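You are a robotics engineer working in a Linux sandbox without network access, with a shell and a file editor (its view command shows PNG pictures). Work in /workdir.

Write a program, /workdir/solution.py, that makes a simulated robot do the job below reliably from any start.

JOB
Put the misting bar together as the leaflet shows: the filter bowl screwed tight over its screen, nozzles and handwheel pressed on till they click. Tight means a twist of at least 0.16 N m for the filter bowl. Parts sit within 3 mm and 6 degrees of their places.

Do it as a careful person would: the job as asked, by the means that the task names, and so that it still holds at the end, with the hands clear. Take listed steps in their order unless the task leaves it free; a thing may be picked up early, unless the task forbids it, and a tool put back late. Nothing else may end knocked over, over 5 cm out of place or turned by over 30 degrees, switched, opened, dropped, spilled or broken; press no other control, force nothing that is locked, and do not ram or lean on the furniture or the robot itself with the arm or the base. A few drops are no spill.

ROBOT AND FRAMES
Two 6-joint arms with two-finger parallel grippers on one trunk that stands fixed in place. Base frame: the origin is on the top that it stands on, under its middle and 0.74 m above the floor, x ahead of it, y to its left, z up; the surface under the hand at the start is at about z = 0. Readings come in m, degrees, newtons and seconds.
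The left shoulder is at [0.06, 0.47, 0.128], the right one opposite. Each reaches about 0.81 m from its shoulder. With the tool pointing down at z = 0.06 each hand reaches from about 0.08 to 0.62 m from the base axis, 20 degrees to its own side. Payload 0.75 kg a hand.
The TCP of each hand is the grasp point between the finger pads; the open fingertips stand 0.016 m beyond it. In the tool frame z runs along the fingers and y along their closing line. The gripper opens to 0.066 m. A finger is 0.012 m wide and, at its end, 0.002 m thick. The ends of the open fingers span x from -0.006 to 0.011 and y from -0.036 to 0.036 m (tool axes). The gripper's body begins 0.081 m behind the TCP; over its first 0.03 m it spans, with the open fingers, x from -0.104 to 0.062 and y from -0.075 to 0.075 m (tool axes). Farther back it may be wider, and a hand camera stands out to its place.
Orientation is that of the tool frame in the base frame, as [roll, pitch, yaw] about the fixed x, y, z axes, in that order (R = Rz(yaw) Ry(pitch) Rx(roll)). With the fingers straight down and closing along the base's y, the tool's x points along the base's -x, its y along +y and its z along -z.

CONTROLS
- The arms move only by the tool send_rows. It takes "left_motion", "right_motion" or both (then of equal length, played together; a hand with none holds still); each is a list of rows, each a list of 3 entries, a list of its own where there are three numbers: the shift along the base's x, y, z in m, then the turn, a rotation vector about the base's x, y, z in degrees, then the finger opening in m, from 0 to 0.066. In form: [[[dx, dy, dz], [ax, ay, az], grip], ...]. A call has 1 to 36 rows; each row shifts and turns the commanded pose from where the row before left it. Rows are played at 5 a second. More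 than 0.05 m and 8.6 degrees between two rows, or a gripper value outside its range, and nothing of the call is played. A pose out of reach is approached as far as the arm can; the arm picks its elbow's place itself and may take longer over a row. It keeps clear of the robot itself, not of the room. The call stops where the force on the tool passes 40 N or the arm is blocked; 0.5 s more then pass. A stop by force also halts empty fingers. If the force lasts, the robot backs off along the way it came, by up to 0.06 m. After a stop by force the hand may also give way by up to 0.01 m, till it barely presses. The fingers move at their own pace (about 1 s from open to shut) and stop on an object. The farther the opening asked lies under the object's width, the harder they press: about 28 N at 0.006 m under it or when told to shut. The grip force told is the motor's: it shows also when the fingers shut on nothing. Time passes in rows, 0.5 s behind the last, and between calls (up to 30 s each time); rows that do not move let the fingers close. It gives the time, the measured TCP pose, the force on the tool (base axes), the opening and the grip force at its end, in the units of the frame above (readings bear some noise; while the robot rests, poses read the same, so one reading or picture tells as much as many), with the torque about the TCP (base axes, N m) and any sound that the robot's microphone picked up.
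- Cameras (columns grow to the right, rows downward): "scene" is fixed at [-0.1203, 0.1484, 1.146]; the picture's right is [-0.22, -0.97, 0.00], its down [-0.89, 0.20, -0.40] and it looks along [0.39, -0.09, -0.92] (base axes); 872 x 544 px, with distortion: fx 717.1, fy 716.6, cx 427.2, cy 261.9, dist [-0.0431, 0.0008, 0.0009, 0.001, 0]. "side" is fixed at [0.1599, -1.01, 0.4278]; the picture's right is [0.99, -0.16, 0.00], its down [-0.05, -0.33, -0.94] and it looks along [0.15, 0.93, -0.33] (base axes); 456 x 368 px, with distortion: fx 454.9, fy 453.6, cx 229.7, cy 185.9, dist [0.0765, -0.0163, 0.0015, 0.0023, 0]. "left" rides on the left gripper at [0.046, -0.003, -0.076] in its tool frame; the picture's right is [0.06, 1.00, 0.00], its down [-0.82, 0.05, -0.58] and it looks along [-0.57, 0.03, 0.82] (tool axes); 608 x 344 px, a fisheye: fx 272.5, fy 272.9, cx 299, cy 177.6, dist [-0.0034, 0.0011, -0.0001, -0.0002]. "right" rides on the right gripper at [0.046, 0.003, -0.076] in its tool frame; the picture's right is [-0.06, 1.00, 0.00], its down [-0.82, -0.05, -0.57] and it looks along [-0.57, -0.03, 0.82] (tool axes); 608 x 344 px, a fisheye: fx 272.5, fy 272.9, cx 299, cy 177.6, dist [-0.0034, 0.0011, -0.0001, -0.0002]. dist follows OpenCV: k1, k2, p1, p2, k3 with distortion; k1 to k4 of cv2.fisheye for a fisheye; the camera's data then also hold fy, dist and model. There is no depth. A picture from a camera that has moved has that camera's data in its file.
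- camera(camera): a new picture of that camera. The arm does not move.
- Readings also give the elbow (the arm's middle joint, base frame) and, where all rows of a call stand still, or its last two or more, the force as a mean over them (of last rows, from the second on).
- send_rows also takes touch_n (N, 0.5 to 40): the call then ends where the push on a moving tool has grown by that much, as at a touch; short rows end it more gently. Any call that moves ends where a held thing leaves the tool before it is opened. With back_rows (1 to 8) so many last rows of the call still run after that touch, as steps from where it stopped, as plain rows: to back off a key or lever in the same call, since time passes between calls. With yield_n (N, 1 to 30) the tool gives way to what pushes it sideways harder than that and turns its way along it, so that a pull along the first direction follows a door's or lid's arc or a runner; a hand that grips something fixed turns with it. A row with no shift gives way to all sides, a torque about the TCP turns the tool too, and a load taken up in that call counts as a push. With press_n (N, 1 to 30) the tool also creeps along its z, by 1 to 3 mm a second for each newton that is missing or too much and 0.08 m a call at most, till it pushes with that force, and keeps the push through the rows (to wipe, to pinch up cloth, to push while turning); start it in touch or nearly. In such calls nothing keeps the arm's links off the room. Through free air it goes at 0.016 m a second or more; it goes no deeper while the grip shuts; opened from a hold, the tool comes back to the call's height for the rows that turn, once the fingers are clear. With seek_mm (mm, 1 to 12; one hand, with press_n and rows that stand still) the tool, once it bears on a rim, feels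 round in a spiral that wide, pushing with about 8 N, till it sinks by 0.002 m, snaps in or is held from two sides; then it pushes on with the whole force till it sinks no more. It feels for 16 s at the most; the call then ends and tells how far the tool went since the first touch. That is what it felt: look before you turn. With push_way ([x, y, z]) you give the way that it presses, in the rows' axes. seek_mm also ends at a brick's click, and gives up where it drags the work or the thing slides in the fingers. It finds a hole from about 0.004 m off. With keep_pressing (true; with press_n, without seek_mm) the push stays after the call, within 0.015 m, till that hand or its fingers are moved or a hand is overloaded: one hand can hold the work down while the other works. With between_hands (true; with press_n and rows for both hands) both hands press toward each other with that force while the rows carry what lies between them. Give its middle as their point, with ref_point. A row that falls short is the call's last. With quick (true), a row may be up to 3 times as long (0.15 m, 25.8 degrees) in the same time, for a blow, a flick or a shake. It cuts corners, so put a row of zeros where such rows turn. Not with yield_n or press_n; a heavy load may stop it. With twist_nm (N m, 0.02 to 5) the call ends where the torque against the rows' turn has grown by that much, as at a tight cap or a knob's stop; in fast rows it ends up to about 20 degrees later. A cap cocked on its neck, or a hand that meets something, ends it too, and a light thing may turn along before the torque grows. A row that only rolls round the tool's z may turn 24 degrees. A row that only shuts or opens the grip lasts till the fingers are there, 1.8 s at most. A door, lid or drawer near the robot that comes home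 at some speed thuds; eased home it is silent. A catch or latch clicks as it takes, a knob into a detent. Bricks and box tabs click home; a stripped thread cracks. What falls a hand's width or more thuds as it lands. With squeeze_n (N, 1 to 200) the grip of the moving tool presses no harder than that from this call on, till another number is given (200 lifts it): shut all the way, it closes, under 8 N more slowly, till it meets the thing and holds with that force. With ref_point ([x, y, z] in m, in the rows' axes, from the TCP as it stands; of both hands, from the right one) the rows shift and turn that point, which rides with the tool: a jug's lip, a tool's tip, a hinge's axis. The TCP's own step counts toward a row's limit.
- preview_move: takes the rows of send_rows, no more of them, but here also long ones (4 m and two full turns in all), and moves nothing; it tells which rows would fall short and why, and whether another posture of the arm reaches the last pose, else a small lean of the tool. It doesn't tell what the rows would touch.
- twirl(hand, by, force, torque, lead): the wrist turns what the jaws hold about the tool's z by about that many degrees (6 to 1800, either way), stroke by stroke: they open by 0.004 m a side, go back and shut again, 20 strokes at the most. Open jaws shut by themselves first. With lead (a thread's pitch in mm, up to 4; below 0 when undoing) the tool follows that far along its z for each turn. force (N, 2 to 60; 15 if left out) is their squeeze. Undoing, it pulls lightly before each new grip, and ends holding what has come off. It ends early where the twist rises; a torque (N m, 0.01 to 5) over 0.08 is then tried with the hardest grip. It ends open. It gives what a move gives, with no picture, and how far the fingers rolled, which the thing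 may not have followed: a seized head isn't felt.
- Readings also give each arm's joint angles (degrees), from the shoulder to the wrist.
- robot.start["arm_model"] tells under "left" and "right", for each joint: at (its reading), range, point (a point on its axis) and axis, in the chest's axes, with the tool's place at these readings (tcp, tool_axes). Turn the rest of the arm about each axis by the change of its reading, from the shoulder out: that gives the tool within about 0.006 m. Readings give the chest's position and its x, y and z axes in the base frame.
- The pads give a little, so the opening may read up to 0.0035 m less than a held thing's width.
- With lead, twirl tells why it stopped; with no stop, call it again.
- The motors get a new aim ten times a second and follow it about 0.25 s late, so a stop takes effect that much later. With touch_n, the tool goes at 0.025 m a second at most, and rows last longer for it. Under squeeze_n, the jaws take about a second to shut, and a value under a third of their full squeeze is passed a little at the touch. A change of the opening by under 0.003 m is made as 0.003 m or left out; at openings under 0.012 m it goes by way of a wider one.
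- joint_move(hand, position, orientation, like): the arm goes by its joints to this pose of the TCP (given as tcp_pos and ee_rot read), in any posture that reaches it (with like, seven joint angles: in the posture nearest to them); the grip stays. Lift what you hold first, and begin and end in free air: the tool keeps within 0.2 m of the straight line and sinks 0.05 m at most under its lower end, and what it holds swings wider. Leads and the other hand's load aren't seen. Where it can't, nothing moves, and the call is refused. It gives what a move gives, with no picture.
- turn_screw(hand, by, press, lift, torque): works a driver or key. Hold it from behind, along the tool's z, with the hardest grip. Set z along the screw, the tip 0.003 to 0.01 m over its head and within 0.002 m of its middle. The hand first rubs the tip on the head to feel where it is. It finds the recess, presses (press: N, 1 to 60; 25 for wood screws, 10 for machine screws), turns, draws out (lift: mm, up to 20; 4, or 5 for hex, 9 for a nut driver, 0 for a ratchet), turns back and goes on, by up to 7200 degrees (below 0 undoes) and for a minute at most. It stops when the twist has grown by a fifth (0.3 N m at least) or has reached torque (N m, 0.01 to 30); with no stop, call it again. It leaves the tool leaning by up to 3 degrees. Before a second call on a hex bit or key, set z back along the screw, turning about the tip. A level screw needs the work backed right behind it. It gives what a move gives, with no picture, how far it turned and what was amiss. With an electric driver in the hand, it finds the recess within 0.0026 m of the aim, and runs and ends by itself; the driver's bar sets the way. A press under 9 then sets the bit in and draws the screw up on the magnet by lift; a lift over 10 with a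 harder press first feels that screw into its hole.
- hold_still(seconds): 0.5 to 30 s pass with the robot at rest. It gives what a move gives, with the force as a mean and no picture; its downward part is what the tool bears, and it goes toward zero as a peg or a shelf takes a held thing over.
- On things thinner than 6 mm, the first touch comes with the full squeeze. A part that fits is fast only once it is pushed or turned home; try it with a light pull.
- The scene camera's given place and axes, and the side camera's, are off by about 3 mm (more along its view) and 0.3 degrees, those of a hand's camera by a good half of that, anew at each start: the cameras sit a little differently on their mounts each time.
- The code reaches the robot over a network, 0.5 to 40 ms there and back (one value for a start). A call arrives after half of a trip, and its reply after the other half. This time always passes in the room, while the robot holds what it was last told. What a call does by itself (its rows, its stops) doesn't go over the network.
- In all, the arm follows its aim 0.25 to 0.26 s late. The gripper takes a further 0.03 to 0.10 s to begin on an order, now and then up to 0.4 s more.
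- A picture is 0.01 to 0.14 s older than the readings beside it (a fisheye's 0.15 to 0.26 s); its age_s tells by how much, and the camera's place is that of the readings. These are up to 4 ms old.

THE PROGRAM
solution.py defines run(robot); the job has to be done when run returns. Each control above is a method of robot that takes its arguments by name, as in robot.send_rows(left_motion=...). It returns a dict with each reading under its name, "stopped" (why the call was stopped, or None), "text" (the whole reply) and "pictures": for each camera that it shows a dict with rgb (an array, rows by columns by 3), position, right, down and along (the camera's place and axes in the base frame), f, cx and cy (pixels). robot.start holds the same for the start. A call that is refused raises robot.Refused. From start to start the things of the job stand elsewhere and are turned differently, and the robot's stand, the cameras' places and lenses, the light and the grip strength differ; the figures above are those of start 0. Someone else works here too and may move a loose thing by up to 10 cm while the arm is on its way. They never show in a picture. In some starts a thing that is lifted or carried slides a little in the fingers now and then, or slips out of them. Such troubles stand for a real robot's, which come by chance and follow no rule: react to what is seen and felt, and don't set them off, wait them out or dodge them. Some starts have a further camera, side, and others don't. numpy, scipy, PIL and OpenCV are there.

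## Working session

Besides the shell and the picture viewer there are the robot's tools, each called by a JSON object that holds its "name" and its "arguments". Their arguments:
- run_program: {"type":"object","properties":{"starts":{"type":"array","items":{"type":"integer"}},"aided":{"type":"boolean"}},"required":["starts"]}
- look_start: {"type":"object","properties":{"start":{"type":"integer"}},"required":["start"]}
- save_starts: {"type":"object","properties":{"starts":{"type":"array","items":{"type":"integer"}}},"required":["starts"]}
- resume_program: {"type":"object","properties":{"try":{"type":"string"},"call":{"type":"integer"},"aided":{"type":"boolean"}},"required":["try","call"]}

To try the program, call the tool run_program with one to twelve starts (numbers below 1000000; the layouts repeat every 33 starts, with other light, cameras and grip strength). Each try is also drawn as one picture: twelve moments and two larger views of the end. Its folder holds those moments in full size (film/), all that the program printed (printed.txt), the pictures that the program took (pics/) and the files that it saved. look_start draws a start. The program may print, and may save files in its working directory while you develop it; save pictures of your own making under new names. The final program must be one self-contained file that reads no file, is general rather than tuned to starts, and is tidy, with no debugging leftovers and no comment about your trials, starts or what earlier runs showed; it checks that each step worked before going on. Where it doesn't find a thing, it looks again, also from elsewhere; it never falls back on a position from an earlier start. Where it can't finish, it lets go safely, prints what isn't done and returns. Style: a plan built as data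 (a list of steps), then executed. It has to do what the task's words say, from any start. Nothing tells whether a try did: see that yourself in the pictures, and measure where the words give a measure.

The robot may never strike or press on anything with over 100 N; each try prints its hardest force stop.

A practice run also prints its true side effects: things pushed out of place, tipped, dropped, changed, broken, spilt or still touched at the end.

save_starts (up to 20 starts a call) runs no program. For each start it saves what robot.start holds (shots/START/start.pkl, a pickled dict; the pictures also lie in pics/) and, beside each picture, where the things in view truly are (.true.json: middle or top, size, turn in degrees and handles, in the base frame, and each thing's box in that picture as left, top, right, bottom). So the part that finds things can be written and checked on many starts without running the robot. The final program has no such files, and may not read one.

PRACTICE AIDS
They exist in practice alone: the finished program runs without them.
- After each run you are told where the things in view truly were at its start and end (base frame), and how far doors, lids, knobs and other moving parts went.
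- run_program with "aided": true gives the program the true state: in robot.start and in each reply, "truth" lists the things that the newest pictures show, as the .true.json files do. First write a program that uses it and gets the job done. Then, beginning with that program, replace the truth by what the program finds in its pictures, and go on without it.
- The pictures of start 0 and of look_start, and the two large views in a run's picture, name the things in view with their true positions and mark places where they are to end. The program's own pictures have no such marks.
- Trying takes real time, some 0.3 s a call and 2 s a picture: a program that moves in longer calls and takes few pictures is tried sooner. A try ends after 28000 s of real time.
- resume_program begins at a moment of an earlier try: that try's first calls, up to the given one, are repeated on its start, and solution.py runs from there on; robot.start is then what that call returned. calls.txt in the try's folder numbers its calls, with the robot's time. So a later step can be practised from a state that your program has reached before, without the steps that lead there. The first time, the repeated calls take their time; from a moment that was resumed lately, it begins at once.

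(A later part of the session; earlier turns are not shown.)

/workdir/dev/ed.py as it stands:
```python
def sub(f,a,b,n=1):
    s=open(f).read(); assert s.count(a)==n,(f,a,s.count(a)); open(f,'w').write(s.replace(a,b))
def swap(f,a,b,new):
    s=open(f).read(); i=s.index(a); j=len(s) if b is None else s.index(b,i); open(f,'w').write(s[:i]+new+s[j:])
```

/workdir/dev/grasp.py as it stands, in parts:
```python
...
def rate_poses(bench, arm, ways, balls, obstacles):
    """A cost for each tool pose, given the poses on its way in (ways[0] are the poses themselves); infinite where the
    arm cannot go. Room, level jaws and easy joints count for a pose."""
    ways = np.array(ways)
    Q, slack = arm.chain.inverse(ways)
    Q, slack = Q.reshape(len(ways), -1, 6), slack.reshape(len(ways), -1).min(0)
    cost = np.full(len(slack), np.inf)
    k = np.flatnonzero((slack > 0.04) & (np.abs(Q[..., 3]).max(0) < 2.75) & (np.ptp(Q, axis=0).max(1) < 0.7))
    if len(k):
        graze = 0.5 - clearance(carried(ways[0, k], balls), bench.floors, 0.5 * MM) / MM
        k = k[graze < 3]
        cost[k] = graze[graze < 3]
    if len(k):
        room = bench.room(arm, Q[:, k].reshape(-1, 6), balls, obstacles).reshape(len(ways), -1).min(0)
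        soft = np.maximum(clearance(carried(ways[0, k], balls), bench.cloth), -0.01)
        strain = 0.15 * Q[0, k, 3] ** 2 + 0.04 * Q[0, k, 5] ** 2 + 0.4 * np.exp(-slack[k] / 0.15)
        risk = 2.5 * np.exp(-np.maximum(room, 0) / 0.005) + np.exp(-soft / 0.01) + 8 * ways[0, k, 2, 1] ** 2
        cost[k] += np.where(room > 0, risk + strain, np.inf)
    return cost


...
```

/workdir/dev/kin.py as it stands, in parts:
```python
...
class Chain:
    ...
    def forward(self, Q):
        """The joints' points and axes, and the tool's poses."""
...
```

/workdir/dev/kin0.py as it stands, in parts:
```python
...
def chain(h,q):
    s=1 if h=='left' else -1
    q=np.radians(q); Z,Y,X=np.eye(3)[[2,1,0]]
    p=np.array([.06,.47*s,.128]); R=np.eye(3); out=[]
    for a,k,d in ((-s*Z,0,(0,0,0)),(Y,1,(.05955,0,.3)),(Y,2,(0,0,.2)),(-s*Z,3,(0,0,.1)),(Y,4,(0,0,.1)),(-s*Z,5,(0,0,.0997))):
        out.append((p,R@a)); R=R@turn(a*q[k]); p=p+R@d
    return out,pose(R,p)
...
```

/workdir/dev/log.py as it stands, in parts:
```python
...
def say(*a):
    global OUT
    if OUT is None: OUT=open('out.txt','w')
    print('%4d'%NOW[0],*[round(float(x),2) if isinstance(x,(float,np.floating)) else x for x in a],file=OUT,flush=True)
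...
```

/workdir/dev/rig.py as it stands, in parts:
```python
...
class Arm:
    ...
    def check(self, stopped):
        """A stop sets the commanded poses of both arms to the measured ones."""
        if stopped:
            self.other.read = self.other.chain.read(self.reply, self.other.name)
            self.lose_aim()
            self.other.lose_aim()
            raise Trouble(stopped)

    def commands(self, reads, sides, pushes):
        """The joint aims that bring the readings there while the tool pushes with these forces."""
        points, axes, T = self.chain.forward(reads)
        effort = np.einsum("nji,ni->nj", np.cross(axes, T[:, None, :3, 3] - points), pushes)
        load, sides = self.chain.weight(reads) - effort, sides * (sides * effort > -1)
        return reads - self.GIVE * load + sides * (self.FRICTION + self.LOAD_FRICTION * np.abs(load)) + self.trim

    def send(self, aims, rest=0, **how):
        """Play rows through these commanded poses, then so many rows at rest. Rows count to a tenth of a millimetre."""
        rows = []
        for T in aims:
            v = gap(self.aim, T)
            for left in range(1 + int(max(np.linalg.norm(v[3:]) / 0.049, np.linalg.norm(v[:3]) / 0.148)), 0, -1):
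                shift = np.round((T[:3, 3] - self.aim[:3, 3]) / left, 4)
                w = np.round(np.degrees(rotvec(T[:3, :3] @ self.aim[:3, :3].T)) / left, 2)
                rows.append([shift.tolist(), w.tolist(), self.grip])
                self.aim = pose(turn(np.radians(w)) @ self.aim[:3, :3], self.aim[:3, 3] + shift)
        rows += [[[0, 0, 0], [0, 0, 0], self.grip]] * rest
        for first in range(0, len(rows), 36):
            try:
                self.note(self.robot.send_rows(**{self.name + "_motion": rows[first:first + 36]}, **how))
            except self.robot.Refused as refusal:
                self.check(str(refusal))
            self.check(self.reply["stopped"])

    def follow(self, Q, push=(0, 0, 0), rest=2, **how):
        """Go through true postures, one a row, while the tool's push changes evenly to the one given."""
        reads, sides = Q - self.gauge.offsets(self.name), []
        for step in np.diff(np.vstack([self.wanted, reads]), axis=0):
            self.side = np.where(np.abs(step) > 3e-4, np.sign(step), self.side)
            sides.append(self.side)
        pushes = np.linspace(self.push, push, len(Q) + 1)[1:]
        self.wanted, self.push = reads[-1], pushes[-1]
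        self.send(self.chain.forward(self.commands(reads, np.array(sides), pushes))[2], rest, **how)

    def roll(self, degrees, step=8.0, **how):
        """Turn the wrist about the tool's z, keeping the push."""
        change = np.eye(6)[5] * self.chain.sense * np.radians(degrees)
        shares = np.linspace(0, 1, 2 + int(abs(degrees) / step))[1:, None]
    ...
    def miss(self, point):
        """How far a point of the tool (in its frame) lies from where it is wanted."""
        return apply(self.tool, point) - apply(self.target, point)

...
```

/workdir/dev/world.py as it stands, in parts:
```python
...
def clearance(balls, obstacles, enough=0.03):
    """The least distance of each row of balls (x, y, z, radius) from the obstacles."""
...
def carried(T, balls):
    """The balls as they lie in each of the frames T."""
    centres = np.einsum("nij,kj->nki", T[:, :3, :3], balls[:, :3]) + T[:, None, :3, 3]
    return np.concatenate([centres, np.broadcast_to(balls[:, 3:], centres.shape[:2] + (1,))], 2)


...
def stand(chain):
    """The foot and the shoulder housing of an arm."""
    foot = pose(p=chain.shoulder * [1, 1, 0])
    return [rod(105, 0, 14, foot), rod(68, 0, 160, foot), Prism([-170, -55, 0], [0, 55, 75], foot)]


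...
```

View /workdir/dev/a.png

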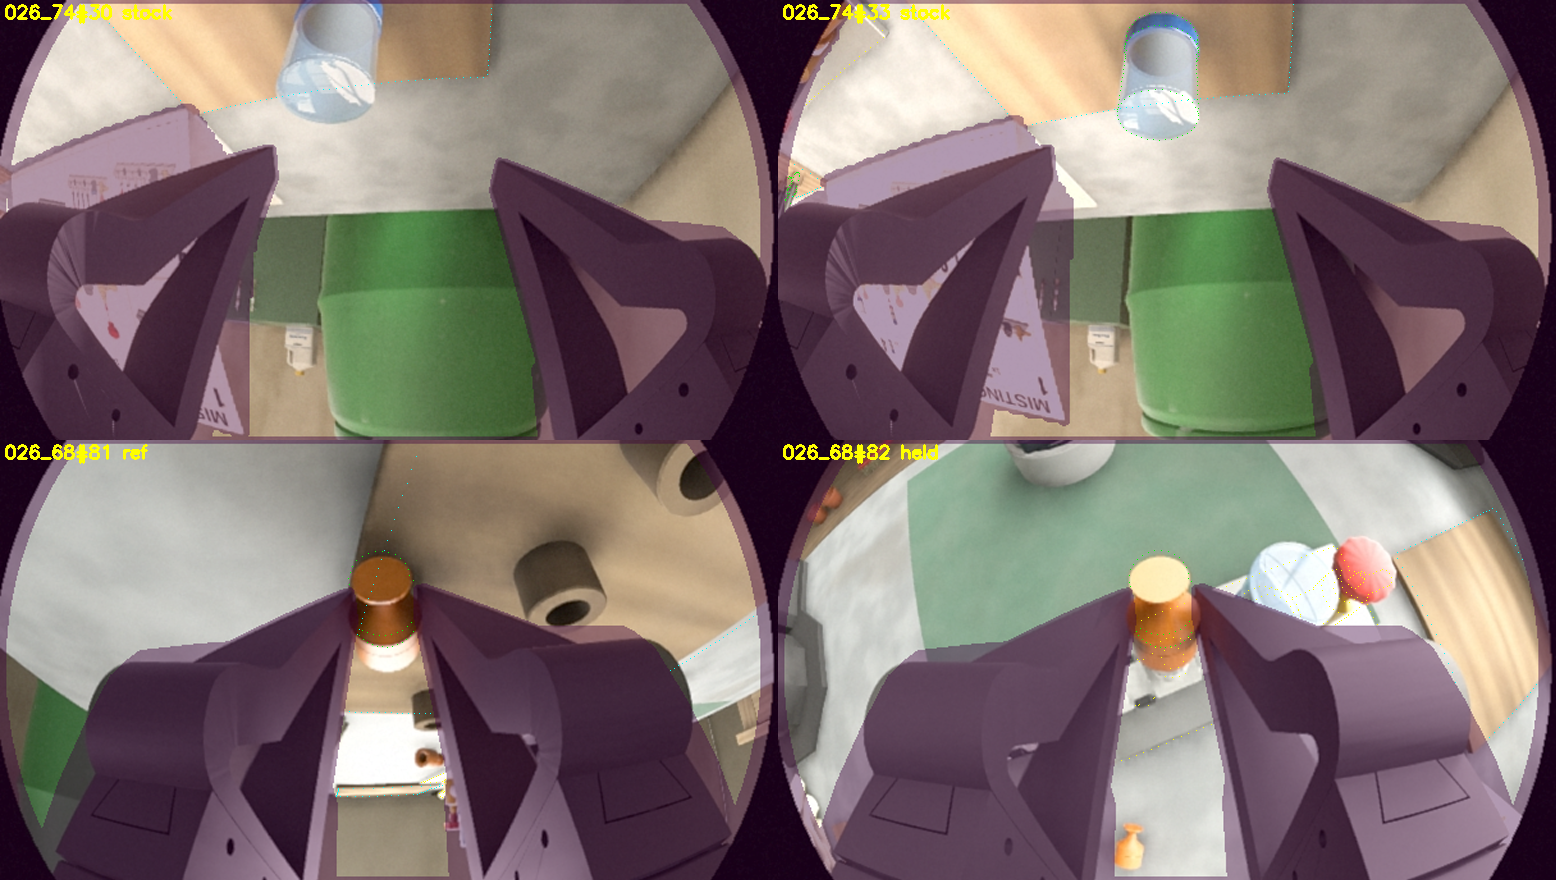

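```bash
cd /workdir/dev && python3 - <<'EOF'
from ed import *
sub('rig.py','''                self.check(str(refusal))
            self.check(self.reply["stopped"])
''','''                self.check(str(refusal))
            self.check(self.reply["stopped"] or "out of reach" in self.reply["text"] and "a pose is out of reach")
''')
sub('rig.py','''        self.send(self.chain.forward(self.commands(reads, np.array(sides), pushes))[2], rest, **how)
''','''        self.send(self.chain.forward(self.commands(reads, np.array(sides), pushes))[2], rest, **how)
        if np.linalg.norm(self.miss(np.zeros(3))) > 0.008: say('    far', self.name, rest, self.aim_known, self.miss(np.zeros(3)) * 1000)  #dbg
        if rest and self.aim_known and np.linalg.norm(self.miss(np.zeros(3))) > 0.025:
            self.check("the %s arm did not get where it was sent" % self.name)
''')
sub('grasp.py','''        strain = 0.15 * Q[0, k, 3] ** 2 + 0.04 * Q[0, k, 5] ** 2 + 0.4 * np.exp(-slack[k] / 0.15)
''','''        cramped = 0.05 - clearance(carried(ways[0, k], balls), stand(arm.chain)[1:], 0.05)
        strain = 0.15 * Q[0, k, 3] ** 2 + 0.04 * Q[0, k, 5] ** 2 + 0.4 * np.exp(-slack[k] / 0.15) + 100 * cramped
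''')
EOF
cat t_plan2.py; cat core.py track.py shapes.py
```

```text
from off import *
W={**pickle.load(open('w0.pkl','rb')),**pickle.load(open('w1.pkl','rb'))}
K={k.name:k for k in KINDS}
def world(s):
    st,tr=shot(s); b=Bench(Fake(st)); w=W[s]
    b.gauge.x=w['x']; b.gauge.pipe_guess=w['guess']; b.leaflet=w['leaflet']; b.boards=w['boards']; b.cloth=w['cloth']; b.loose=[Part(K[n],T) for n,T in w['loose']]
    return b
if __name__=='__main__':
  for s in map(int,sys.argv[1:]):
    if s not in W: continue
    b=world(s); line='%2d'%s; t0=time.time()
    for seat in [WHEEL_SEAT,SCREEN_SEAT,THREAD]+RISER_SEATS+NOZZLE_SEATS:
        P=[p for p in b.loose if p.kind is seat.kind]
        if P:
            p=P[0]
            try:
                g=best_grasp(b,p,seat); c=rate_seating(b,g.arm,seat,g.grip,g.G).min()
                line+=' %s%s%d:%.1f%s'%(seat.kind.name.split()[-1][0],g.arm.name[0].upper(),round(slant_of(g.G)) if not g.grip.by_ends else 999,g.cost-min(c,DETOUR),'+%.1f'%c if c<DETOUR else '+DET')
            except Trouble: line+=' %s:NONE%s'%(seat.kind.name.split()[-1][0],p.middle.round(2))
            b.loose.remove(p)
            if cup_round(p.kind,p.T): b.cups.append(rod(13,0,16,p.T))
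        b.fitted[seat]=Part(seat.kind,seat.T)
    print(line,'%.0fs'%(time.time()-t0),flush=True)
from collections import namedtuple

import cv2
import numpy as np
from scipy.linalg import block_diag
from scipy.sparse.csgraph import dijkstra
from scipy.spatial import ConvexHull
from scipy.spatial.transform import Rotation

MM = 0.001
UP = np.array([0.0, 0.0, 1.0])


def unit(v):
    v = np.asarray(v, float)
    return v / np.maximum(np.linalg.norm(v, axis=-1, keepdims=True), 1e-12)


def turn(w):
    return Rotation.from_rotvec(w).as_matrix()


def rotvec(R):
    return Rotation.from_matrix(R).as_rotvec()


def pose(R=np.eye(3), p=(0, 0, 0)):
    T = np.eye(4)
    T[:3, :3], T[:3, 3] = R, p
    return T


def inv(T):
    return pose(T[:3, :3].T, -T[:3, :3].T @ T[:3, 3])


def apply(T, X):
    return np.asarray(X, float) @ T[:3, :3].T + T[:3, 3]


def nudge(v):
    """The pose that turns by v[:3] and shifts by v[3:]."""
    return pose(turn(v[:3]), v[3:])


def gap(A, B):
    """The six numbers v with A @ nudge(v) = B."""
    D = inv(A) @ B
    return np.r_[rotvec(D[:3, :3]), D[:3, 3]]


class View:
    """A picture with its lens; points are given in the camera's frame."""

    def __init__(self, pic):
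        self.rgb = np.ascontiguousarray(pic["rgb"])
        self.h, self.w = self.rgb.shape[:2]
        self.f = np.array([pic["f"], pic.get("fy", pic["f"])])
        self.c = np.array([pic["cx"], pic["cy"]])
        self.dist = np.r_[pic.get("dist", ()), np.zeros(5)]
        self.fisheye = pic.get("model") == "fisheye"
        axes = np.stack([pic["right"], pic["down"], pic["along"]], 1)
        self.given = pose(Rotation.from_matrix(axes).as_matrix(), pic["position"])
        self.img = self.rgb.astype(np.float32)

    def project(self, X):
        d = self.dist
        x, y, z = X[..., 0], X[..., 1], X[..., 2]
        if self.fisheye:
            r = np.hypot(x, y) + 1e-12
            t = np.arctan2(r, z)
            q = t * t
            s = t * (1 + q * (d[0] + q * (d[1] + q * (d[2] + q * d[3])))) / r
            u, v = x * s, y * s
        else:
            z = np.maximum(z, 1e-3)
            x, y = x / z, y / z
            q = np.minimum(x * x + y * y, 2.0)
            s = 1 + q * (d[0] + q * (d[1] + q * d[4]))
            u = x * s + 2 * d[2] * x * y + d[3] * (q + 2 * x * x)
            v = y * s + d[2] * (q + 2 * y * y) + 2 * d[3] * x * y
        return np.stack([u, v], -1) * self.f + self.c

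    def rays(self, uv):
        want = np.asarray(uv, float)
        aim = (want - self.c) / self.f
        for _ in range(4):
            if self.fisheye:
                t = np.linalg.norm(aim, axis=-1, keepdims=True) + 1e-12
                D = np.concatenate([aim * np.sin(t) / t, np.cos(t)], -1)
            else:
                D = unit(np.concatenate([aim, np.ones_like(aim[..., :1])], -1))
            aim = aim + (want - self.project(D)) / self.f
        return D


def sample(img, uv):
    """Bilinear look-up of an image at pixel places of any shape."""
    flat = uv.reshape(-1, 2).astype(np.float32)
    n = len(flat)
    grid = np.zeros((n // 1024 + 1, 1024, 2), np.float32)
    grid.reshape(-1, 2)[:n] = flat
    out = cv2.remap(img, grid, None, cv2.INTER_LINEAR, borderMode=cv2.BORDER_CONSTANT)
    return out.reshape((-1,) + img.shape[2:])[:n].reshape(uv.shape[:-1] + img.shape[2:])


class Lathe:
    """A solid of revolution about its frame's z. The profile, (radius, height, colour of the next stretch) in mm,
    runs up the outside from the foot."""

    def __init__(self, profile, frame=np.eye(4), creases=None):
        self.r = np.array([p[0] for p in profile]) * MM
        self.z = np.array([p[1] for p in profile]) * MM
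        self.colour = np.array([p[2] for p in profile[:-1]])
        self.frame = frame
        along = unit(np.stack([np.diff(self.r), np.diff(self.z)], 1))
        self.normal = np.stack([along[:, 1], -along[:, 0]], 1)
        self.creases = [i for i in range(len(self.r)) if self.r[i] > 0] if creases is None else creases

    def hit(self, eye, D):
        """Distance, colour and normal where rays from the eye first meet the solid."""
        R = self.frame[:3, :3]
        e, d = (eye - self.frame[:3, 3]) @ R, D @ R
        dist, colour, normal = np.full(len(D), np.inf), np.zeros(len(D), int), np.zeros((len(D), 3))
        mid = np.array([0, 0, (self.z.min() + self.z.max()) / 2]) - e
        near = np.flatnonzero(mid @ mid - (d @ mid) ** 2 < self.r.max() ** 2 + np.ptp(self.z) ** 2 / 4)
        if not len(near):
            return dist, colour, normal
        d = d[near]
        dz = np.diff(self.z)
        dz = np.where(np.abs(dz) < 1e-5, 1e-5, dz)
        k = np.diff(self.r) / dz
        m = self.r[:-1] + k * (e[2] - self.z[:-1])
        a = (d[:, :2] ** 2).sum(1)[:, None] - (k * d[:, 2:]) ** 2
        b = (d[:, :2] @ e[:2])[:, None] - m * k * d[:, 2:]
        root = b * b - a * (e[:2] @ e[:2] - m * m)
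        a = np.where(np.abs(a) < 1e-14, 1e-14, a)
        t = (-b[..., None] + np.sqrt(np.maximum(root, 0))[..., None] * [-1, 1]) / a[..., None]
        part = (e[2] + t * d[:, 2, None, None] - self.z[:-1, None]) / dz[:, None]
        t = np.where((root[..., None] > 0) & (part >= 0) & (part <= 1) & (t > 0), t, np.inf).min(2)
        seg = t.argmin(1)
        dist[near], colour[near] = t.min(1), self.colour[seg]
        radial = unit(e[:2] + d[:, :2] * np.minimum(dist[near], 9)[:, None])
        normal[near] = np.c_[radial * self.normal[seg, :1], self.normal[seg, 1]] @ R.T
        return dist, colour, normal

    def edges(self, eye, step):
        """Points and tangents along the creases and the outline seen from the eye."""
        e = apply(inv(self.frame), eye)
        base, far = np.arctan2(e[1], e[0]), np.hypot(e[0], e[1]) + 1e-9
        P, T = [], []
        for i in self.creases:
            n = max(8, int(2 * np.pi * round(self.r[i], 3) / step))
            a = base + (np.arange(n) + 0.5) * 2 * np.pi / n
            P.append(np.stack([self.r[i] * np.cos(a), self.r[i] * np.sin(a), np.full(n, self.z[i])], 1))
            T.append(np.stack([-np.sin(a), np.cos(a), np.zeros(n)], 1))
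        for i, (nr, nz) in enumerate(self.normal):
            cos = (self.r[i] - nz / nr * (e[2] - self.z[i])) / far if nr > 0.2 else 2
            if abs(cos) < 1:
                n = max(1, int(np.hypot(self.r[i + 1] - self.r[i], self.z[i + 1] - self.z[i]) / step))
                for a in base + np.arccos(cos) * np.array([-1, 1]):
                    ends = np.stack([self.r[i:i + 2] * np.cos(a), self.r[i:i + 2] * np.sin(a), self.z[i:i + 2]], 1)
                    P.append(ends[0] + (np.arange(n)[:, None] + 0.5) / n * (ends[1] - ends[0]))
                    T.append(np.tile(unit(ends[1] - ends[0]), (n, 1)))
        if not P:
            return np.zeros((0, 3)), np.zeros((0, 3))
        return apply(self.frame, np.vstack(P)), np.vstack(T) @ self.frame[:3, :3].T


class Hull:
    """A convex solid round some corners (mm); lines names the pairs of corners that count as edges."""

    def __init__(self, corners, colour, lines=(), frame=np.eye(4)):
        self.corners, self.colour, self.lines = apply(frame, np.array(corners) * MM), colour, lines
        self.planes = ConvexHull(self.corners).equations

    def hit(self, eye, D):
        rate = D @ self.planes[:, :3].T
        t = -(self.planes[:, :3] @ eye + self.planes[:, 3]) / np.where(np.abs(rate) < 1e-12, 1e-12, rate)
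        entries = np.where(rate < -1e-12, t, -np.inf)
        enter, leave = entries.max(1), np.where(rate < -1e-12, np.inf, t).min(1)
        dist = np.where((enter < leave) & (enter > 0), enter, np.inf)
        return dist, np.full(len(D), self.colour), self.planes[entries.argmax(1), :3]

    def edges(self, eye, step):
        P, T = [np.zeros((0, 3))], [np.zeros((0, 3))]
        for a, b in (self.corners[list(line)] for line in self.lines):
            n = max(1, int(np.linalg.norm(b - a) / step / 1.5))
            P.append(a + (np.arange(n)[:, None] + 0.5) / n * (b - a))
            T.append(np.tile(unit(b - a), (n, 1)))
        return np.vstack(P), np.vstack(T)


def block(lo, hi, colour, rim=False, frame=np.eye(4)):
    """A box between two corners (mm); with rim, the rim of its top counts as edges."""
    ring = [(lo[0], lo[1]), (hi[0], lo[1]), (hi[0], hi[1]), (lo[0], hi[1])]
    lines = [(0, 1), (1, 2), (2, 3), (3, 0)] if rim else []
    return Hull([(x, y, z) for z in (hi[2], lo[2]) for x, y in ring], colour, lines, frame)


class Moved:
    """A solid as it is met by rays in another frame, in which its own lies at T."""

    def __init__(self, solid, T):
        self.solid, self.T = solid, T

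    def hit(self, eye, D):
        dist, colour, normal = self.solid.hit(apply(inv(self.T), eye), D @ self.T[:3, :3])
        return dist, colour, normal @ self.T[:3, :3].T


def cast(solids, eye, D):
    """Distance, colour, normal and solid's number at the first hit of each ray."""
    dist, colour = np.full(len(D), np.inf), np.zeros(len(D), int)
    normal, which = np.zeros((len(D), 3)), np.full(len(D), -1)
    for i, solid in enumerate(solids):
        t, c, n = solid.hit(eye, D)
        k = t < dist
        dist[k], colour[k], normal[k], which[k] = t[k], c[k], n[k], i
    return dist, colour, normal, which
from core import *

NONE, WHITE, BLACK, BRASS, GREY, RED, ORANGE, BLUE, CLEAR, WOOD, HOLE, MESH = range(12)
PALETTE = np.array([[150, 146, 140], [235, 235, 235], [62, 62, 62], [230, 185, 50], [170, 170, 170], [230, 55, 50],
                    [240, 130, 50], [65, 125, 230], [160, 170, 185], [175, 143, 112], [120, 120, 120],
                    [150, 140, 130]], float)
VIVID = (BRASS, RED, ORANGE, BLUE)


def features(rgb):
    """Log brightness, red over green and green over blue."""
    total = (rgb[..., 0] + rgb[..., 1] + rgb[..., 2]) / 3 + 10
    return np.stack([np.log(total), (rgb[..., 0] - rgb[..., 1]) / total, (rgb[..., 1] - rgb[..., 2]) / total], -1)


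def prepare(view, grey=(1, 1, 1)):
    view.img = view.img / np.float32(grey)
    view.feat = features(cv2.GaussianBlur(view.img, (0, 0), 0.6))
    view.free = np.zeros((view.h, view.w), np.float32)
    view.free[3:-3, 3:-3] = 1
    if view.fisheye:
        v, u = np.mgrid[:view.h, :view.w]
        view.free[np.hypot(u - view.c[0], v - view.c[1]) > 0.485 * view.w] = 0
    view.slopes = {}
    view.level, view.white = np.percentile(view.feat[..., 0], (60, 98))
    return view


def slopes(view, blur):
    if blur not in view.slopes:
        soft = cv2.GaussianBlur(view.feat, (0, 0), blur) * (blur * 2.5 / 8)
        view.slopes[blur] = [cv2.Sobel(soft, -1, *d) * view.free[..., None] for d in ((1, 0), (0, 1))]
    return view.slopes[blur]


class Outline:
    """The visible edges of some solids at the pose T (in the camera's frame), with the change of colour across each."""

    def __init__(self, view, solids, T, up=UP, others=(), pitch=4.0, step=None):
        R, eye = T[:3, :3], inv(T)[:3, 3]
        step = step or max(1.2 * MM, pitch * np.linalg.norm(eye) / view.f[0])
        P, D = map(np.vstack, zip(*[s.edges(eye, step) for s in solids]))
        index = np.flatnonzero(sample(view.free, view.project(apply(T, P))) > 0.9)
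        P, D = P[index], D[index]
        scene = list(solids) + list(others)
        seen = cast(scene, eye, unit(P - eye))[0] > np.linalg.norm(P - eye, axis=1) - MM
        P, D, index = P[seen], D[seen], index[seen]
        uv = view.project(apply(T, P))
        normal = unit(view.project(apply(T, P + D * 1e-4)) - uv)[:, ::-1] * [1, -1]
        sides = np.concatenate([uv - normal, uv + normal])
        _, colour, facing, _ = cast(scene, eye, view.rays(sides) @ R)
        shade = np.where(colour == NONE, 1, 0.68 + 0.32 * np.maximum(facing @ up, 0))
        before, after = np.split(features(PALETTE[colour] * shade[:, None]), 2)
        colours = colour.reshape(2, -1)
        change = after - before
        vivid = np.isin(colours, VIVID).any(0)
        change[vivid & (colours[0] != colours[1]) & (colours != BLACK).all(0), 0] *= 0.2
        change[vivid & (colours[0] == colours[1])] *= 0.7
        size = np.linalg.norm(change, axis=1)
        keep = size > 0.15
        self.view, self.P, self.normal, self.index = view, P[keep], normal[keep], index[keep]
        self.change, self.size, self.colours = unit(change[keep]), size[keep], colours[:, keep]

    def pixels(self, T):
        """Where the edges lie in the picture, and how that changes with T @ nudge(v)."""
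        X = apply(T, self.P)
        uv = self.view.project(X)
        shift = np.stack([self.view.project(X + a * 1e-5) - uv for a in T[:3, :3].T], -1) / 1e-5
        return uv, np.concatenate([np.cross(self.P[:, None], shift), shift], -1)

    def support(self, uv, blur):
        """Mean agreement with the picture for each of many placings uv of the edges."""
        gx, gy = slopes(self.view, blur)
        a = (self.change * self.normal[:, :1]).astype(np.float32)
        b = (self.change * self.normal[:, 1:]).astype(np.float32)
        step = np.einsum("hnc,nc->hn", sample(gx, uv), a) + np.einsum("hnc,nc->hn", sample(gy, uv), b)
        return np.tanh(step / (0.6 * self.size).astype(np.float32)) @ np.sqrt(self.size) / np.sqrt(self.size).sum()

    def measure(self, uv, reach):
        """How far along its normal each edge truly lies, and how plainly it shows there."""
        s = np.arange(-reach - 2, reach + 2.01, 0.5)
        line = uv[:, None] + s[:, None] * self.normal[:, None]
        side = self.normal[:, None, ::-1] * [1, -1]
        feat = sample(self.view.feat, line - side) + sample(self.view.feat, line + side)
        raw = sample(self.view.img, line - side) + sample(self.view.img, line) + sample(self.view.img, line + side)
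        plain = np.tanh(np.einsum("nsc,nc->ns", feat[:, 6:] - feat[:, :-6], self.change) / self.size[:, None])
        sharp = np.linalg.norm(raw[:, 5:-1] + raw[:, 4:-2] - raw[:, 2:-4] - raw[:, 1:-5], axis=2)
        peak = (sharp[:, 1:-1] >= sharp[:, :-2]) & (sharp[:, 1:-1] > sharp[:, 2:])
        plain = plain[:, 1:-1] * peak * (sample(self.view.free, line[:, 4:-4]) > 0.9)
        best = (plain * np.exp(-0.5 * (s[4:-4] / reach) ** 2)).argmax(1)
        n = np.arange(len(uv))
        a, b, c = (sharp[n, best + k] for k in range(3))
        fine = np.clip(0.25 * (a - c) / np.minimum(a - 2 * b + c, -1e-6), -0.25, 0.25)
        return s[4:-4][best] + fine, np.clip(plain[n, best] * 1.6 - 0.2, 0, 1)


class Fit:
    """A pose fitted to a picture: T, what the picture tells of it (info, pull) and the share of edges that agree."""

    def __init__(self, T, info=np.zeros((6, 6)), pull=np.zeros(6), score=0.0, count=0):
        self.T, self.info, self.pull, self.score, self.count = T, info, pull, score, count


def refine(view, solids, T, prior, cov, reaches=(5, 3, 2, 2), **how):
    stiff = np.linalg.inv(cov)
    for k, reach in enumerate(reaches):
        if k in (0, 2):
            edges = Outline(view, solids, T, **how)
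            if len(edges.P) < 12:
                return Fit(T)
        uv, J = edges.pixels(T)
        off, plain = edges.measure(uv, reach)
        A = np.einsum("ni,nij->nj", edges.normal, J)
        trust = plain * np.minimum(edges.size * 2, 1) * min(1, 80 / len(off)) / 0.5 ** 2
        v = np.zeros(6)
        for width in (reach * 0.6, reach * 0.4, reach * 0.3):
            w = trust / (1 + ((off - A @ v) / width) ** 2) ** 2
            info, pull = A.T @ (A * w[:, None]), A.T @ (w * off)
            v = np.linalg.solve(info + stiff, pull - stiff @ gap(prior, T))
        T = T @ nudge(v)
    agree = plain * np.exp(-0.5 * (off - A @ v) ** 2)
    return Fit(T, info, pull - info @ v, agree @ edges.size / edges.size.sum(), len(off))


def locate(view, solids, prior, cov, tries=3, draws=2500, **how):
    """The best fit of the solids near the prior pose, whose doubt is cov."""
    edges = Outline(view, solids, prior, pitch=6.0, **how)
    if len(edges.P) < 12:
        return Fit(prior)
    uv, J = edges.pixels(prior)
    J = J.reshape(-1, 6) @ np.linalg.cholesky(cov)
    spread = np.sqrt((J ** 2).sum() / len(uv))
    rng = np.random.default_rng(0)
    starts = [np.zeros(6)]
    if spread > 2.5:
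        def rate(Z, blur):
            return edges.support(uv + (Z @ J.T).reshape(len(Z), -1, 2), blur) - 0.003 * (Z ** 2).sum(1)

        blurs = [b for b in (6, 3, 1.5) if b < spread * 0.7]
        Z = rng.standard_normal((draws, 6)) * 1.3
        order, starts = np.argsort(-rate(Z, blurs[0])), []
        moved = J.T @ J / len(uv)
        for z in Z[order[:300]]:
            if len(starts) < tries and all((z - s) @ moved @ (z - s) > (2.5 * blurs[0]) ** 2 for s in starts):
                starts.append(z)
        for blur in np.repeat(blurs, 2):
            wobble = np.linalg.cholesky(np.linalg.inv(moved * 3 / blur ** 2 + np.eye(6) * 2))
            for i, z in enumerate(starts):
                Z = z + rng.standard_normal((150, 6)) @ wobble.T
                starts[i] = Z[np.argsort(-rate(Z, blur))[:6]].mean(0)
    fits = [refine(view, solids, prior @ nudge(np.linalg.cholesky(cov) @ z), prior, cov, **how) for z in starts]
    stiff = np.linalg.inv(cov)
    return max(fits, key=lambda f: f.score - 0.003 * gap(prior, f.T) @ stiff @ gap(prior, f.T))


def doubt_about(centre, angle, shift, axes=np.eye(3)):
    """Covariance of a pose that may be turned (degrees) about a point and shifted (m), along some axes; the point and
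    the axes are given in its own frame."""
    G = block_diag(axes, axes)
    G[3:, :3] = np.cross(np.eye(3), centre) @ axes
    return G @ np.diag(np.r_[np.radians(angle) * np.ones(3), shift * np.ones(3)] ** 2) @ G.T
from track import *


def at(x=0.0, y=0.0, z=0.0):
    return pose(p=np.array([x, y, z]) * MM)


def about_z(angle):
    return pose(turn([0, 0, angle]))


def fingers(opening, frame=np.eye(4)):
    """The two fingers, each a wedge on a knuckle, in the tool's frame."""
    wedge = [(8, -0.1, 16.3), (-1.8, -0.1, 16.3), (8, 2, 16.3), (-1.8, 2, 16.3),
             (18.1, 24.2, -34.7), (18.1, 4.9, -34.7), (-20.1, 4.9, -34.7), (-20.1, 22.2, -34.7)]
    knuckle = [(x, y, z) for x, z in ((17, -35), (26, -42), (27, -49), (23, -57), (21, -79), (-31, -79), (-20, -35))
               for y in (3, 24)]
    return [Hull([(x, side * (y + opening / 2 / MM), z) for x, y, z in corners], BLACK, lines, frame)
            for side in (-1, 1) for corners, lines in ((wedge, [(0, 1), (2, 4), (1, 6)]), (knuckle, []))]


PAD = np.array([3, 0, 11]) * MM
STEM, HEAD, SOCKETS = -124.2, -62.2, (-0.5, 47.5, 95.5, 143.5)


def pipe_solids():
    """The pipe on its plate; x runs from the hose barb to the end cap."""
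    along = pose(turn([0, np.pi / 2, 0]), [0, 0, 29.8 * MM])
    solids = [
        block([-167.7, -44.3, 0], [182.5, 44.3, 8.4], GREY, rim=True),
        Lathe([(0, -181.7, BRASS), (6.8, -181.7, BRASS), (6.8, -151.7, BRASS), (10.6, -151.7, BRASS),
               (10.6, -142.4, WHITE), (12.6, -142.4, WHITE), (12.6, 165.2, WHITE), (16, 165.2, WHITE),
               (16, 179.3, WHITE), (0, 179.3, NONE)], along),
        Lathe([(15.8, 9.9, BRASS), (15.8, 49.8, BRASS), (8.85, 54.2, BRASS), (8.85, 66, BRASS), (3.7, 66, BRASS),
               (3.7, 73.7, BRASS), (2.1, 80, BRASS), (0, 80, NONE)], at(STEM)),
        Lathe([(22.7, 9.8, BLACK), (22.7, 55.5, BLACK), (17.2, 55.5, BLACK), (17.2, 67.3, BLACK), (13.2, 67.3, BLACK),
               (13.2, 54, BLACK), (0, 54, NONE)], at(HEAD), [0, 1, 3, 4])]
    for x in SOCKETS:
        solids.append(Lathe([(11, 29.8, WHITE), (11, 70.4, WHITE), (7.4, 70.4, WHITE), (5.9, 69.4, HOLE),
                             (5.9, 50, HOLE), (0, 50, NONE)], at(x), [1, 3]))
        solids.append(Lathe([(0, x - 16, WHITE), (15.4, x - 16, WHITE), (15.4, x + 16, WHITE), (0, x + 16, NONE)], along))
    return solids + [block([x - 5.1, side * 10.7, 8.4], [x + 5.1, side * 16.5, 35.1], BLACK, rim=True)
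                     for x in (24.3, 120.4) for side in (-1, 1)]


PIPE = pipe_solids()
```

```bash
cd /workdir/dev && cat kinds.py marks.py
```

```text
from world import *


class Sort:
    """A sort of thing that can be looked for: its solids, the colours that tell it, the point that the first of them
    centres on, how far it reaches from there, and the poses that it may rest in with that point over the origin."""

    def __init__(self, name, solids, colours, middle, reach, rests):
        self.name, self.solids, self.colours = name, solids, colours
        self.middle, self.reach, self.rests, self.propped = np.array(middle) * MM, reach * MM, rests, []


def headings(middle, count, span=2 * np.pi):
    return [about_z(span * k / count) @ at(-middle[0], -middle[1]) for k in range(count)]


BOARD = Sort("parts board", [block([-110, -100, 0], [110, 100, 8], WOOD, rim=True)], [WOOD], [0, 0, 8], 150,
             headings([0, 0], 24, np.pi))
LEAFLET = Sort("leaflet", [Hull([(-99, -211, 3), (-99, 211, 3), (54, 211, 268), (54, -211, 268), (96, 170, 0),
                                 (96, -170, 0)], WHITE, [(0, 1), (1, 2), (2, 3), (3, 0)])], [WHITE], [-22, 0, 135], 270,
               [about_z(a) @ at(22) for a in np.radians(range(-48, 49, 8))])


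Grip = namedtuple("Grip", "height width slants depth by_ends", defaults=[11, False])


class Kind(Sort):
    """A sort of part, turned about its z. In mm from its foot: the profile and its creases, rods (radius, from, to)
    that cover it, and its grips. It may rest at the given tilts, most likely at the first, or be propped up at others."""

    def __init__(self, name, colour, profile, creases, bulk, grips, tilts, propped=()):
        self.profile, self.creases, self.bulk, self.grips = profile, creases, bulk, grips
        body, = solids = self.solids_at(np.eye(4))
        self.length, self.radius = body.z.max(), body.r.max()
        super().__init__(name, solids, [colour], UP * self.length / 2 / MM, np.hypot(self.length / 2, self.radius) / MM, [])
        self.skin = np.vstack([apply(T, np.c_[body.r, 0 * body.r, body.z]) for T in headings([0, 0], 16)])
        self.rests, self.propped = ([T for tilt in some for T in self.resting(tilt)] for some in (tilts, propped))

    def resting(self, tilt):
        """Poses on the table at this tilt, headed all ways."""
        R = turn([0, np.radians(tilt), 0])
        rest = pose(R, [-R[0] @ self.middle, 0, -(self.skin @ R[2]).min()])
        return [T @ rest for T in headings([0, 0], 18 if tilt % 180 else 1)]

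    def solids_at(self, T):
        return [Lathe(self.profile, T, self.creases)]

    def rods(self, T):
        return [rod(radius, z0, z1, T) for radius, z0, z1 in self.bulk]

    def balls(self, T):
        balls = [(0, 0, z, radius) for radius, z0, z1 in self.bulk
                 for z in np.linspace(z0 + radius / 2, z1 - radius / 2, 1 + int((z1 - z0) / radius))]
        return carried(T[None], np.array(balls) * MM)[0]


def plain(colour, *points):
    return [(r, z, colour) for r, z in points]


WHEEL = Kind("handwheel", RED,
             plain(RED, (0, 12), (4.5, 12), (4.5, 0), (10.6, 0), (10.6, 15.3), (19.3, 15.3), (19.3, 24.7), (0, 27)),
             [2, 3, 5, 6], [(11, 0, 16), (20, 15, 27)], [Grip(20.5, 39, (0, 90)), Grip(6, 21, (150, 180))], (0, 180, 60, 90))
SCREEN = Kind("filter screen", BLUE,
              [(8.6, 9, BLUE), (8.6, 0, BLUE), (12.5, 0, BLUE), (12.5, 9, BLUE), (12, 9, MESH), (12, 27.7, BLUE),
               (12.5, 27.7, BLUE), (12.5, 30.7, BLUE), (12, 30.7, MESH), (12, 49.4, BLUE), (12.5, 49.4, BLUE),
               (12.5, 58, BLUE), (8.6, 58, BLUE), (8.6, 49.4, MESH), (8.6, 9, NONE)],
              [1, 2, 3, 6, 7, 10, 11, 12, 13], [(13, 0, 58)], [Grip(53, 25, (0, 110), 13)], (0, 90))
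BOWL = Kind("filter bowl", BLUE,
            [(0, 14, CLEAR), (18, 14, BLUE), (18, 0, BLUE), (21.7, 0, BLUE), (21.7, 13.4, BLUE), (20.4, 13.4, CLEAR),
             (20.4, 62.6, CLEAR), (0, 62.6, NONE)],
            [2, 3, 4, 6], [(22, 0, 63)], [Grip(36, 41, (0, 110)), Grip(6, 43, (150, 180))], (0, 180, 91))
RISER = Kind("riser", BLACK,
             plain(BLACK, (0, 0), (3.5, 0), (5.7, 5), (5.7, 26), (8.3, 26), (8.3, 33), (5.8, 33), (5.8, 78), (4.9, 78),
                   (4.9, 86), (2.8, 90), (0, 90)),
             [1, 2, 4, 5, 7, 10], [(6, 0, 90), (8.5, 26, 33)], [Grip(45, 11.6, (0, 110))], (0, 93), (85, 100))
NOZZLE = Kind("nozzle", ORANGE,
              plain(ORANGE, (0, 12), (5, 12), (5, 2), (6.4, 0), (9.9, 0), (9.9, 15.1), (2.7, 21.3), (2.7, 26),
                    (6.9, 29.5), (6.9, 30), (0, 30)),
              [3, 4, 5, 9], [(10, 0, 17), (7, 17, 30)], [Grip(8.5, 20, (0, 135)), Grip(15, 30, (90, 90), by_ends=True)],
              (90, 0, 180), (79, 112))
KINDS = (WHEEL, SCREEN, BOWL, RISER, NOZZLE)
CUP = [Lathe(plain(WOOD, (11, 0), (11, 16), (6.5, 16), (6.5, 0)), creases=[])]


class Part:
    """A part and its pose: in the base frame while loose, in the tool's while held, in the pipe's once fitted."""

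    def __init__(self, kind, T, score=1.0):
        self.kind, self.T, self.score, self.grip, self.marks = kind, T, score, kind.grips[0], None

    @property
    def middle(self):
        return apply(self.T, self.kind.middle)

    def matches(self, other):
        return other.kind is self.kind and np.linalg.norm(self.middle - other.middle) < 1.6 * self.kind.radius
from see import *


def thin_edges(view):
    """The picture's edges, one pixel wide, and the direction across each pixel's strongest change of colour."""
    gx, gy = slopes(view, 0.8)
    channel = (gx * gx + gy * gy).argmax(2)[..., None]
    gx, gy = (np.take_along_axis(g, channel, 2)[..., 0] for g in (gx, gy))
    return cv2.Canny(np.int16(gx * 1000), np.int16(gy * 1000), 60, 120, L2gradient=True) > 0, np.arctan2(gy, gx)


def pivoted(slides):
    """Poses in the tool's frame that turn about the pads' middle and shift along them; a row is (turn, x, z)."""
    T = np.tile(np.eye(4), (len(slides), 1, 1))
    T[:, :3, :3] = spin([0, 1, 0], slides[:, 0])
    T[:, :3, 3] = PAD - T[:, :3, :3] @ PAD + np.insert(slides[:, 1:], 1, 0, axis=1)
    return T


class Marks:
    """The edges of a held part, at the pose T in the hand, as they showed right after the grasp. Later pictures tell
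    by them whether it has slid between the pads."""

    SPREAD = np.array([np.radians(10), 4 * MM, 4 * MM])

    def __init__(self, view, mount, kind, T):
        self.mount, self.T, self.slide = mount, T, np.zeros((1, 3))
        seen = inv(mount) @ T
        eye = inv(seen)[:3, 3]
        P, D = kind.solids[0].edges(eye, 0.3 * MM)
        visible = kind.solids[0].hit(eye, unit(P - eye))[0] > np.linalg.norm(P - eye, axis=1) - MM
        X, ahead = apply(seen, P[visible]), apply(seen, (P + D * 1e-4)[visible])
        uv = view.project(X)
        along = unit(view.project(ahead) - uv)
        edges, across = thin_edges(view)
        pixels, across = np.argwhere(edges)[:, ::-1], across[edges]
        apart = np.linalg.norm(pixels[:, None] - uv, axis=2) + 5 * np.abs(np.c_[np.cos(across), np.sin(across)] @ along.T)
        near = apart.min(1) < 4.5
        depth = np.linalg.norm(X[apart[near].argmin(1)], axis=1, keepdims=True)
        self.points = apply(mount, view.rays(pixels[near]) * depth)
        self.bins = np.round(across[near] / np.pi * 8).astype(int) % 8
        self.weights = 0.3 + np.abs(np.sin(across[near]))

    def follow(self, view):
        """The part's pose as a picture shows it, or None if the marks are neither where they were nor elsewhere."""
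        if len(self.points) < 40:
            return self.T
        edges, across = thin_edges(view)
        maps = [cv2.distanceTransform(np.uint8(~edges | (np.abs(np.sin(across - k * np.pi / 8)) > 0.4)), cv2.DIST_L2, 5)
                for k in range(8)]
        maps = np.vstack(np.pad(maps, ((0, 0), (1, 1), (1, 1)), constant_values=99))

        def agreement(Z, blur, skip=1):
            T = inv(self.mount) @ pivoted(Z * self.SPREAD)
            uv = view.project(np.einsum("nij,kj->nki", T[:, :3, :3], self.points[::skip]) + T[:, None, :3, 3])
            uv = np.clip(uv + 1, 0, [view.w + 1, view.h + 1]) + np.outer(self.bins[::skip], [0, view.h + 2])
            fits = np.exp(-0.5 * (sample(maps, uv) / blur) ** 2)
            return fits @ self.weights[::skip] / self.weights[::skip].sum() - 0.008 * (Z ** 2).sum(1)

        rng, skip = np.random.default_rng(0), 1 + len(self.points) // 120
        Z = rng.standard_normal((6000, 3)) * 1.2
        for blur, step in ((4, 0.25), (3, 0.15), (2, 0.08), (1.5, 0.05), (1.2, 0.03), (1.2, 0.015)):
            best = Z[np.argsort(-agreement(Z, blur, skip))[:40]]
            strides = best[rng.integers(40, size=800)] - best[rng.integers(40, size=800)]
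            Z = np.vstack([best, np.repeat(best, 20, 0) + 0.4 * strides + rng.standard_normal((800, 3)) * step])
        still, scores = agreement(self.slide, 1.2)[0], agreement(Z, 1.2)
        self.told = (len(self.points), still, scores.max(), Z[scores.argmax()] * self.SPREAD * [57.3, 1e3, 1e3])  #dbg
        if scores.max() > max(still + 0.15, 0.42):
            self.slide = Z[[scores.argmax()]]
        elif still < 0.25:
            return None
        return pivoted(self.slide * self.SPREAD)[0] @ self.T
```

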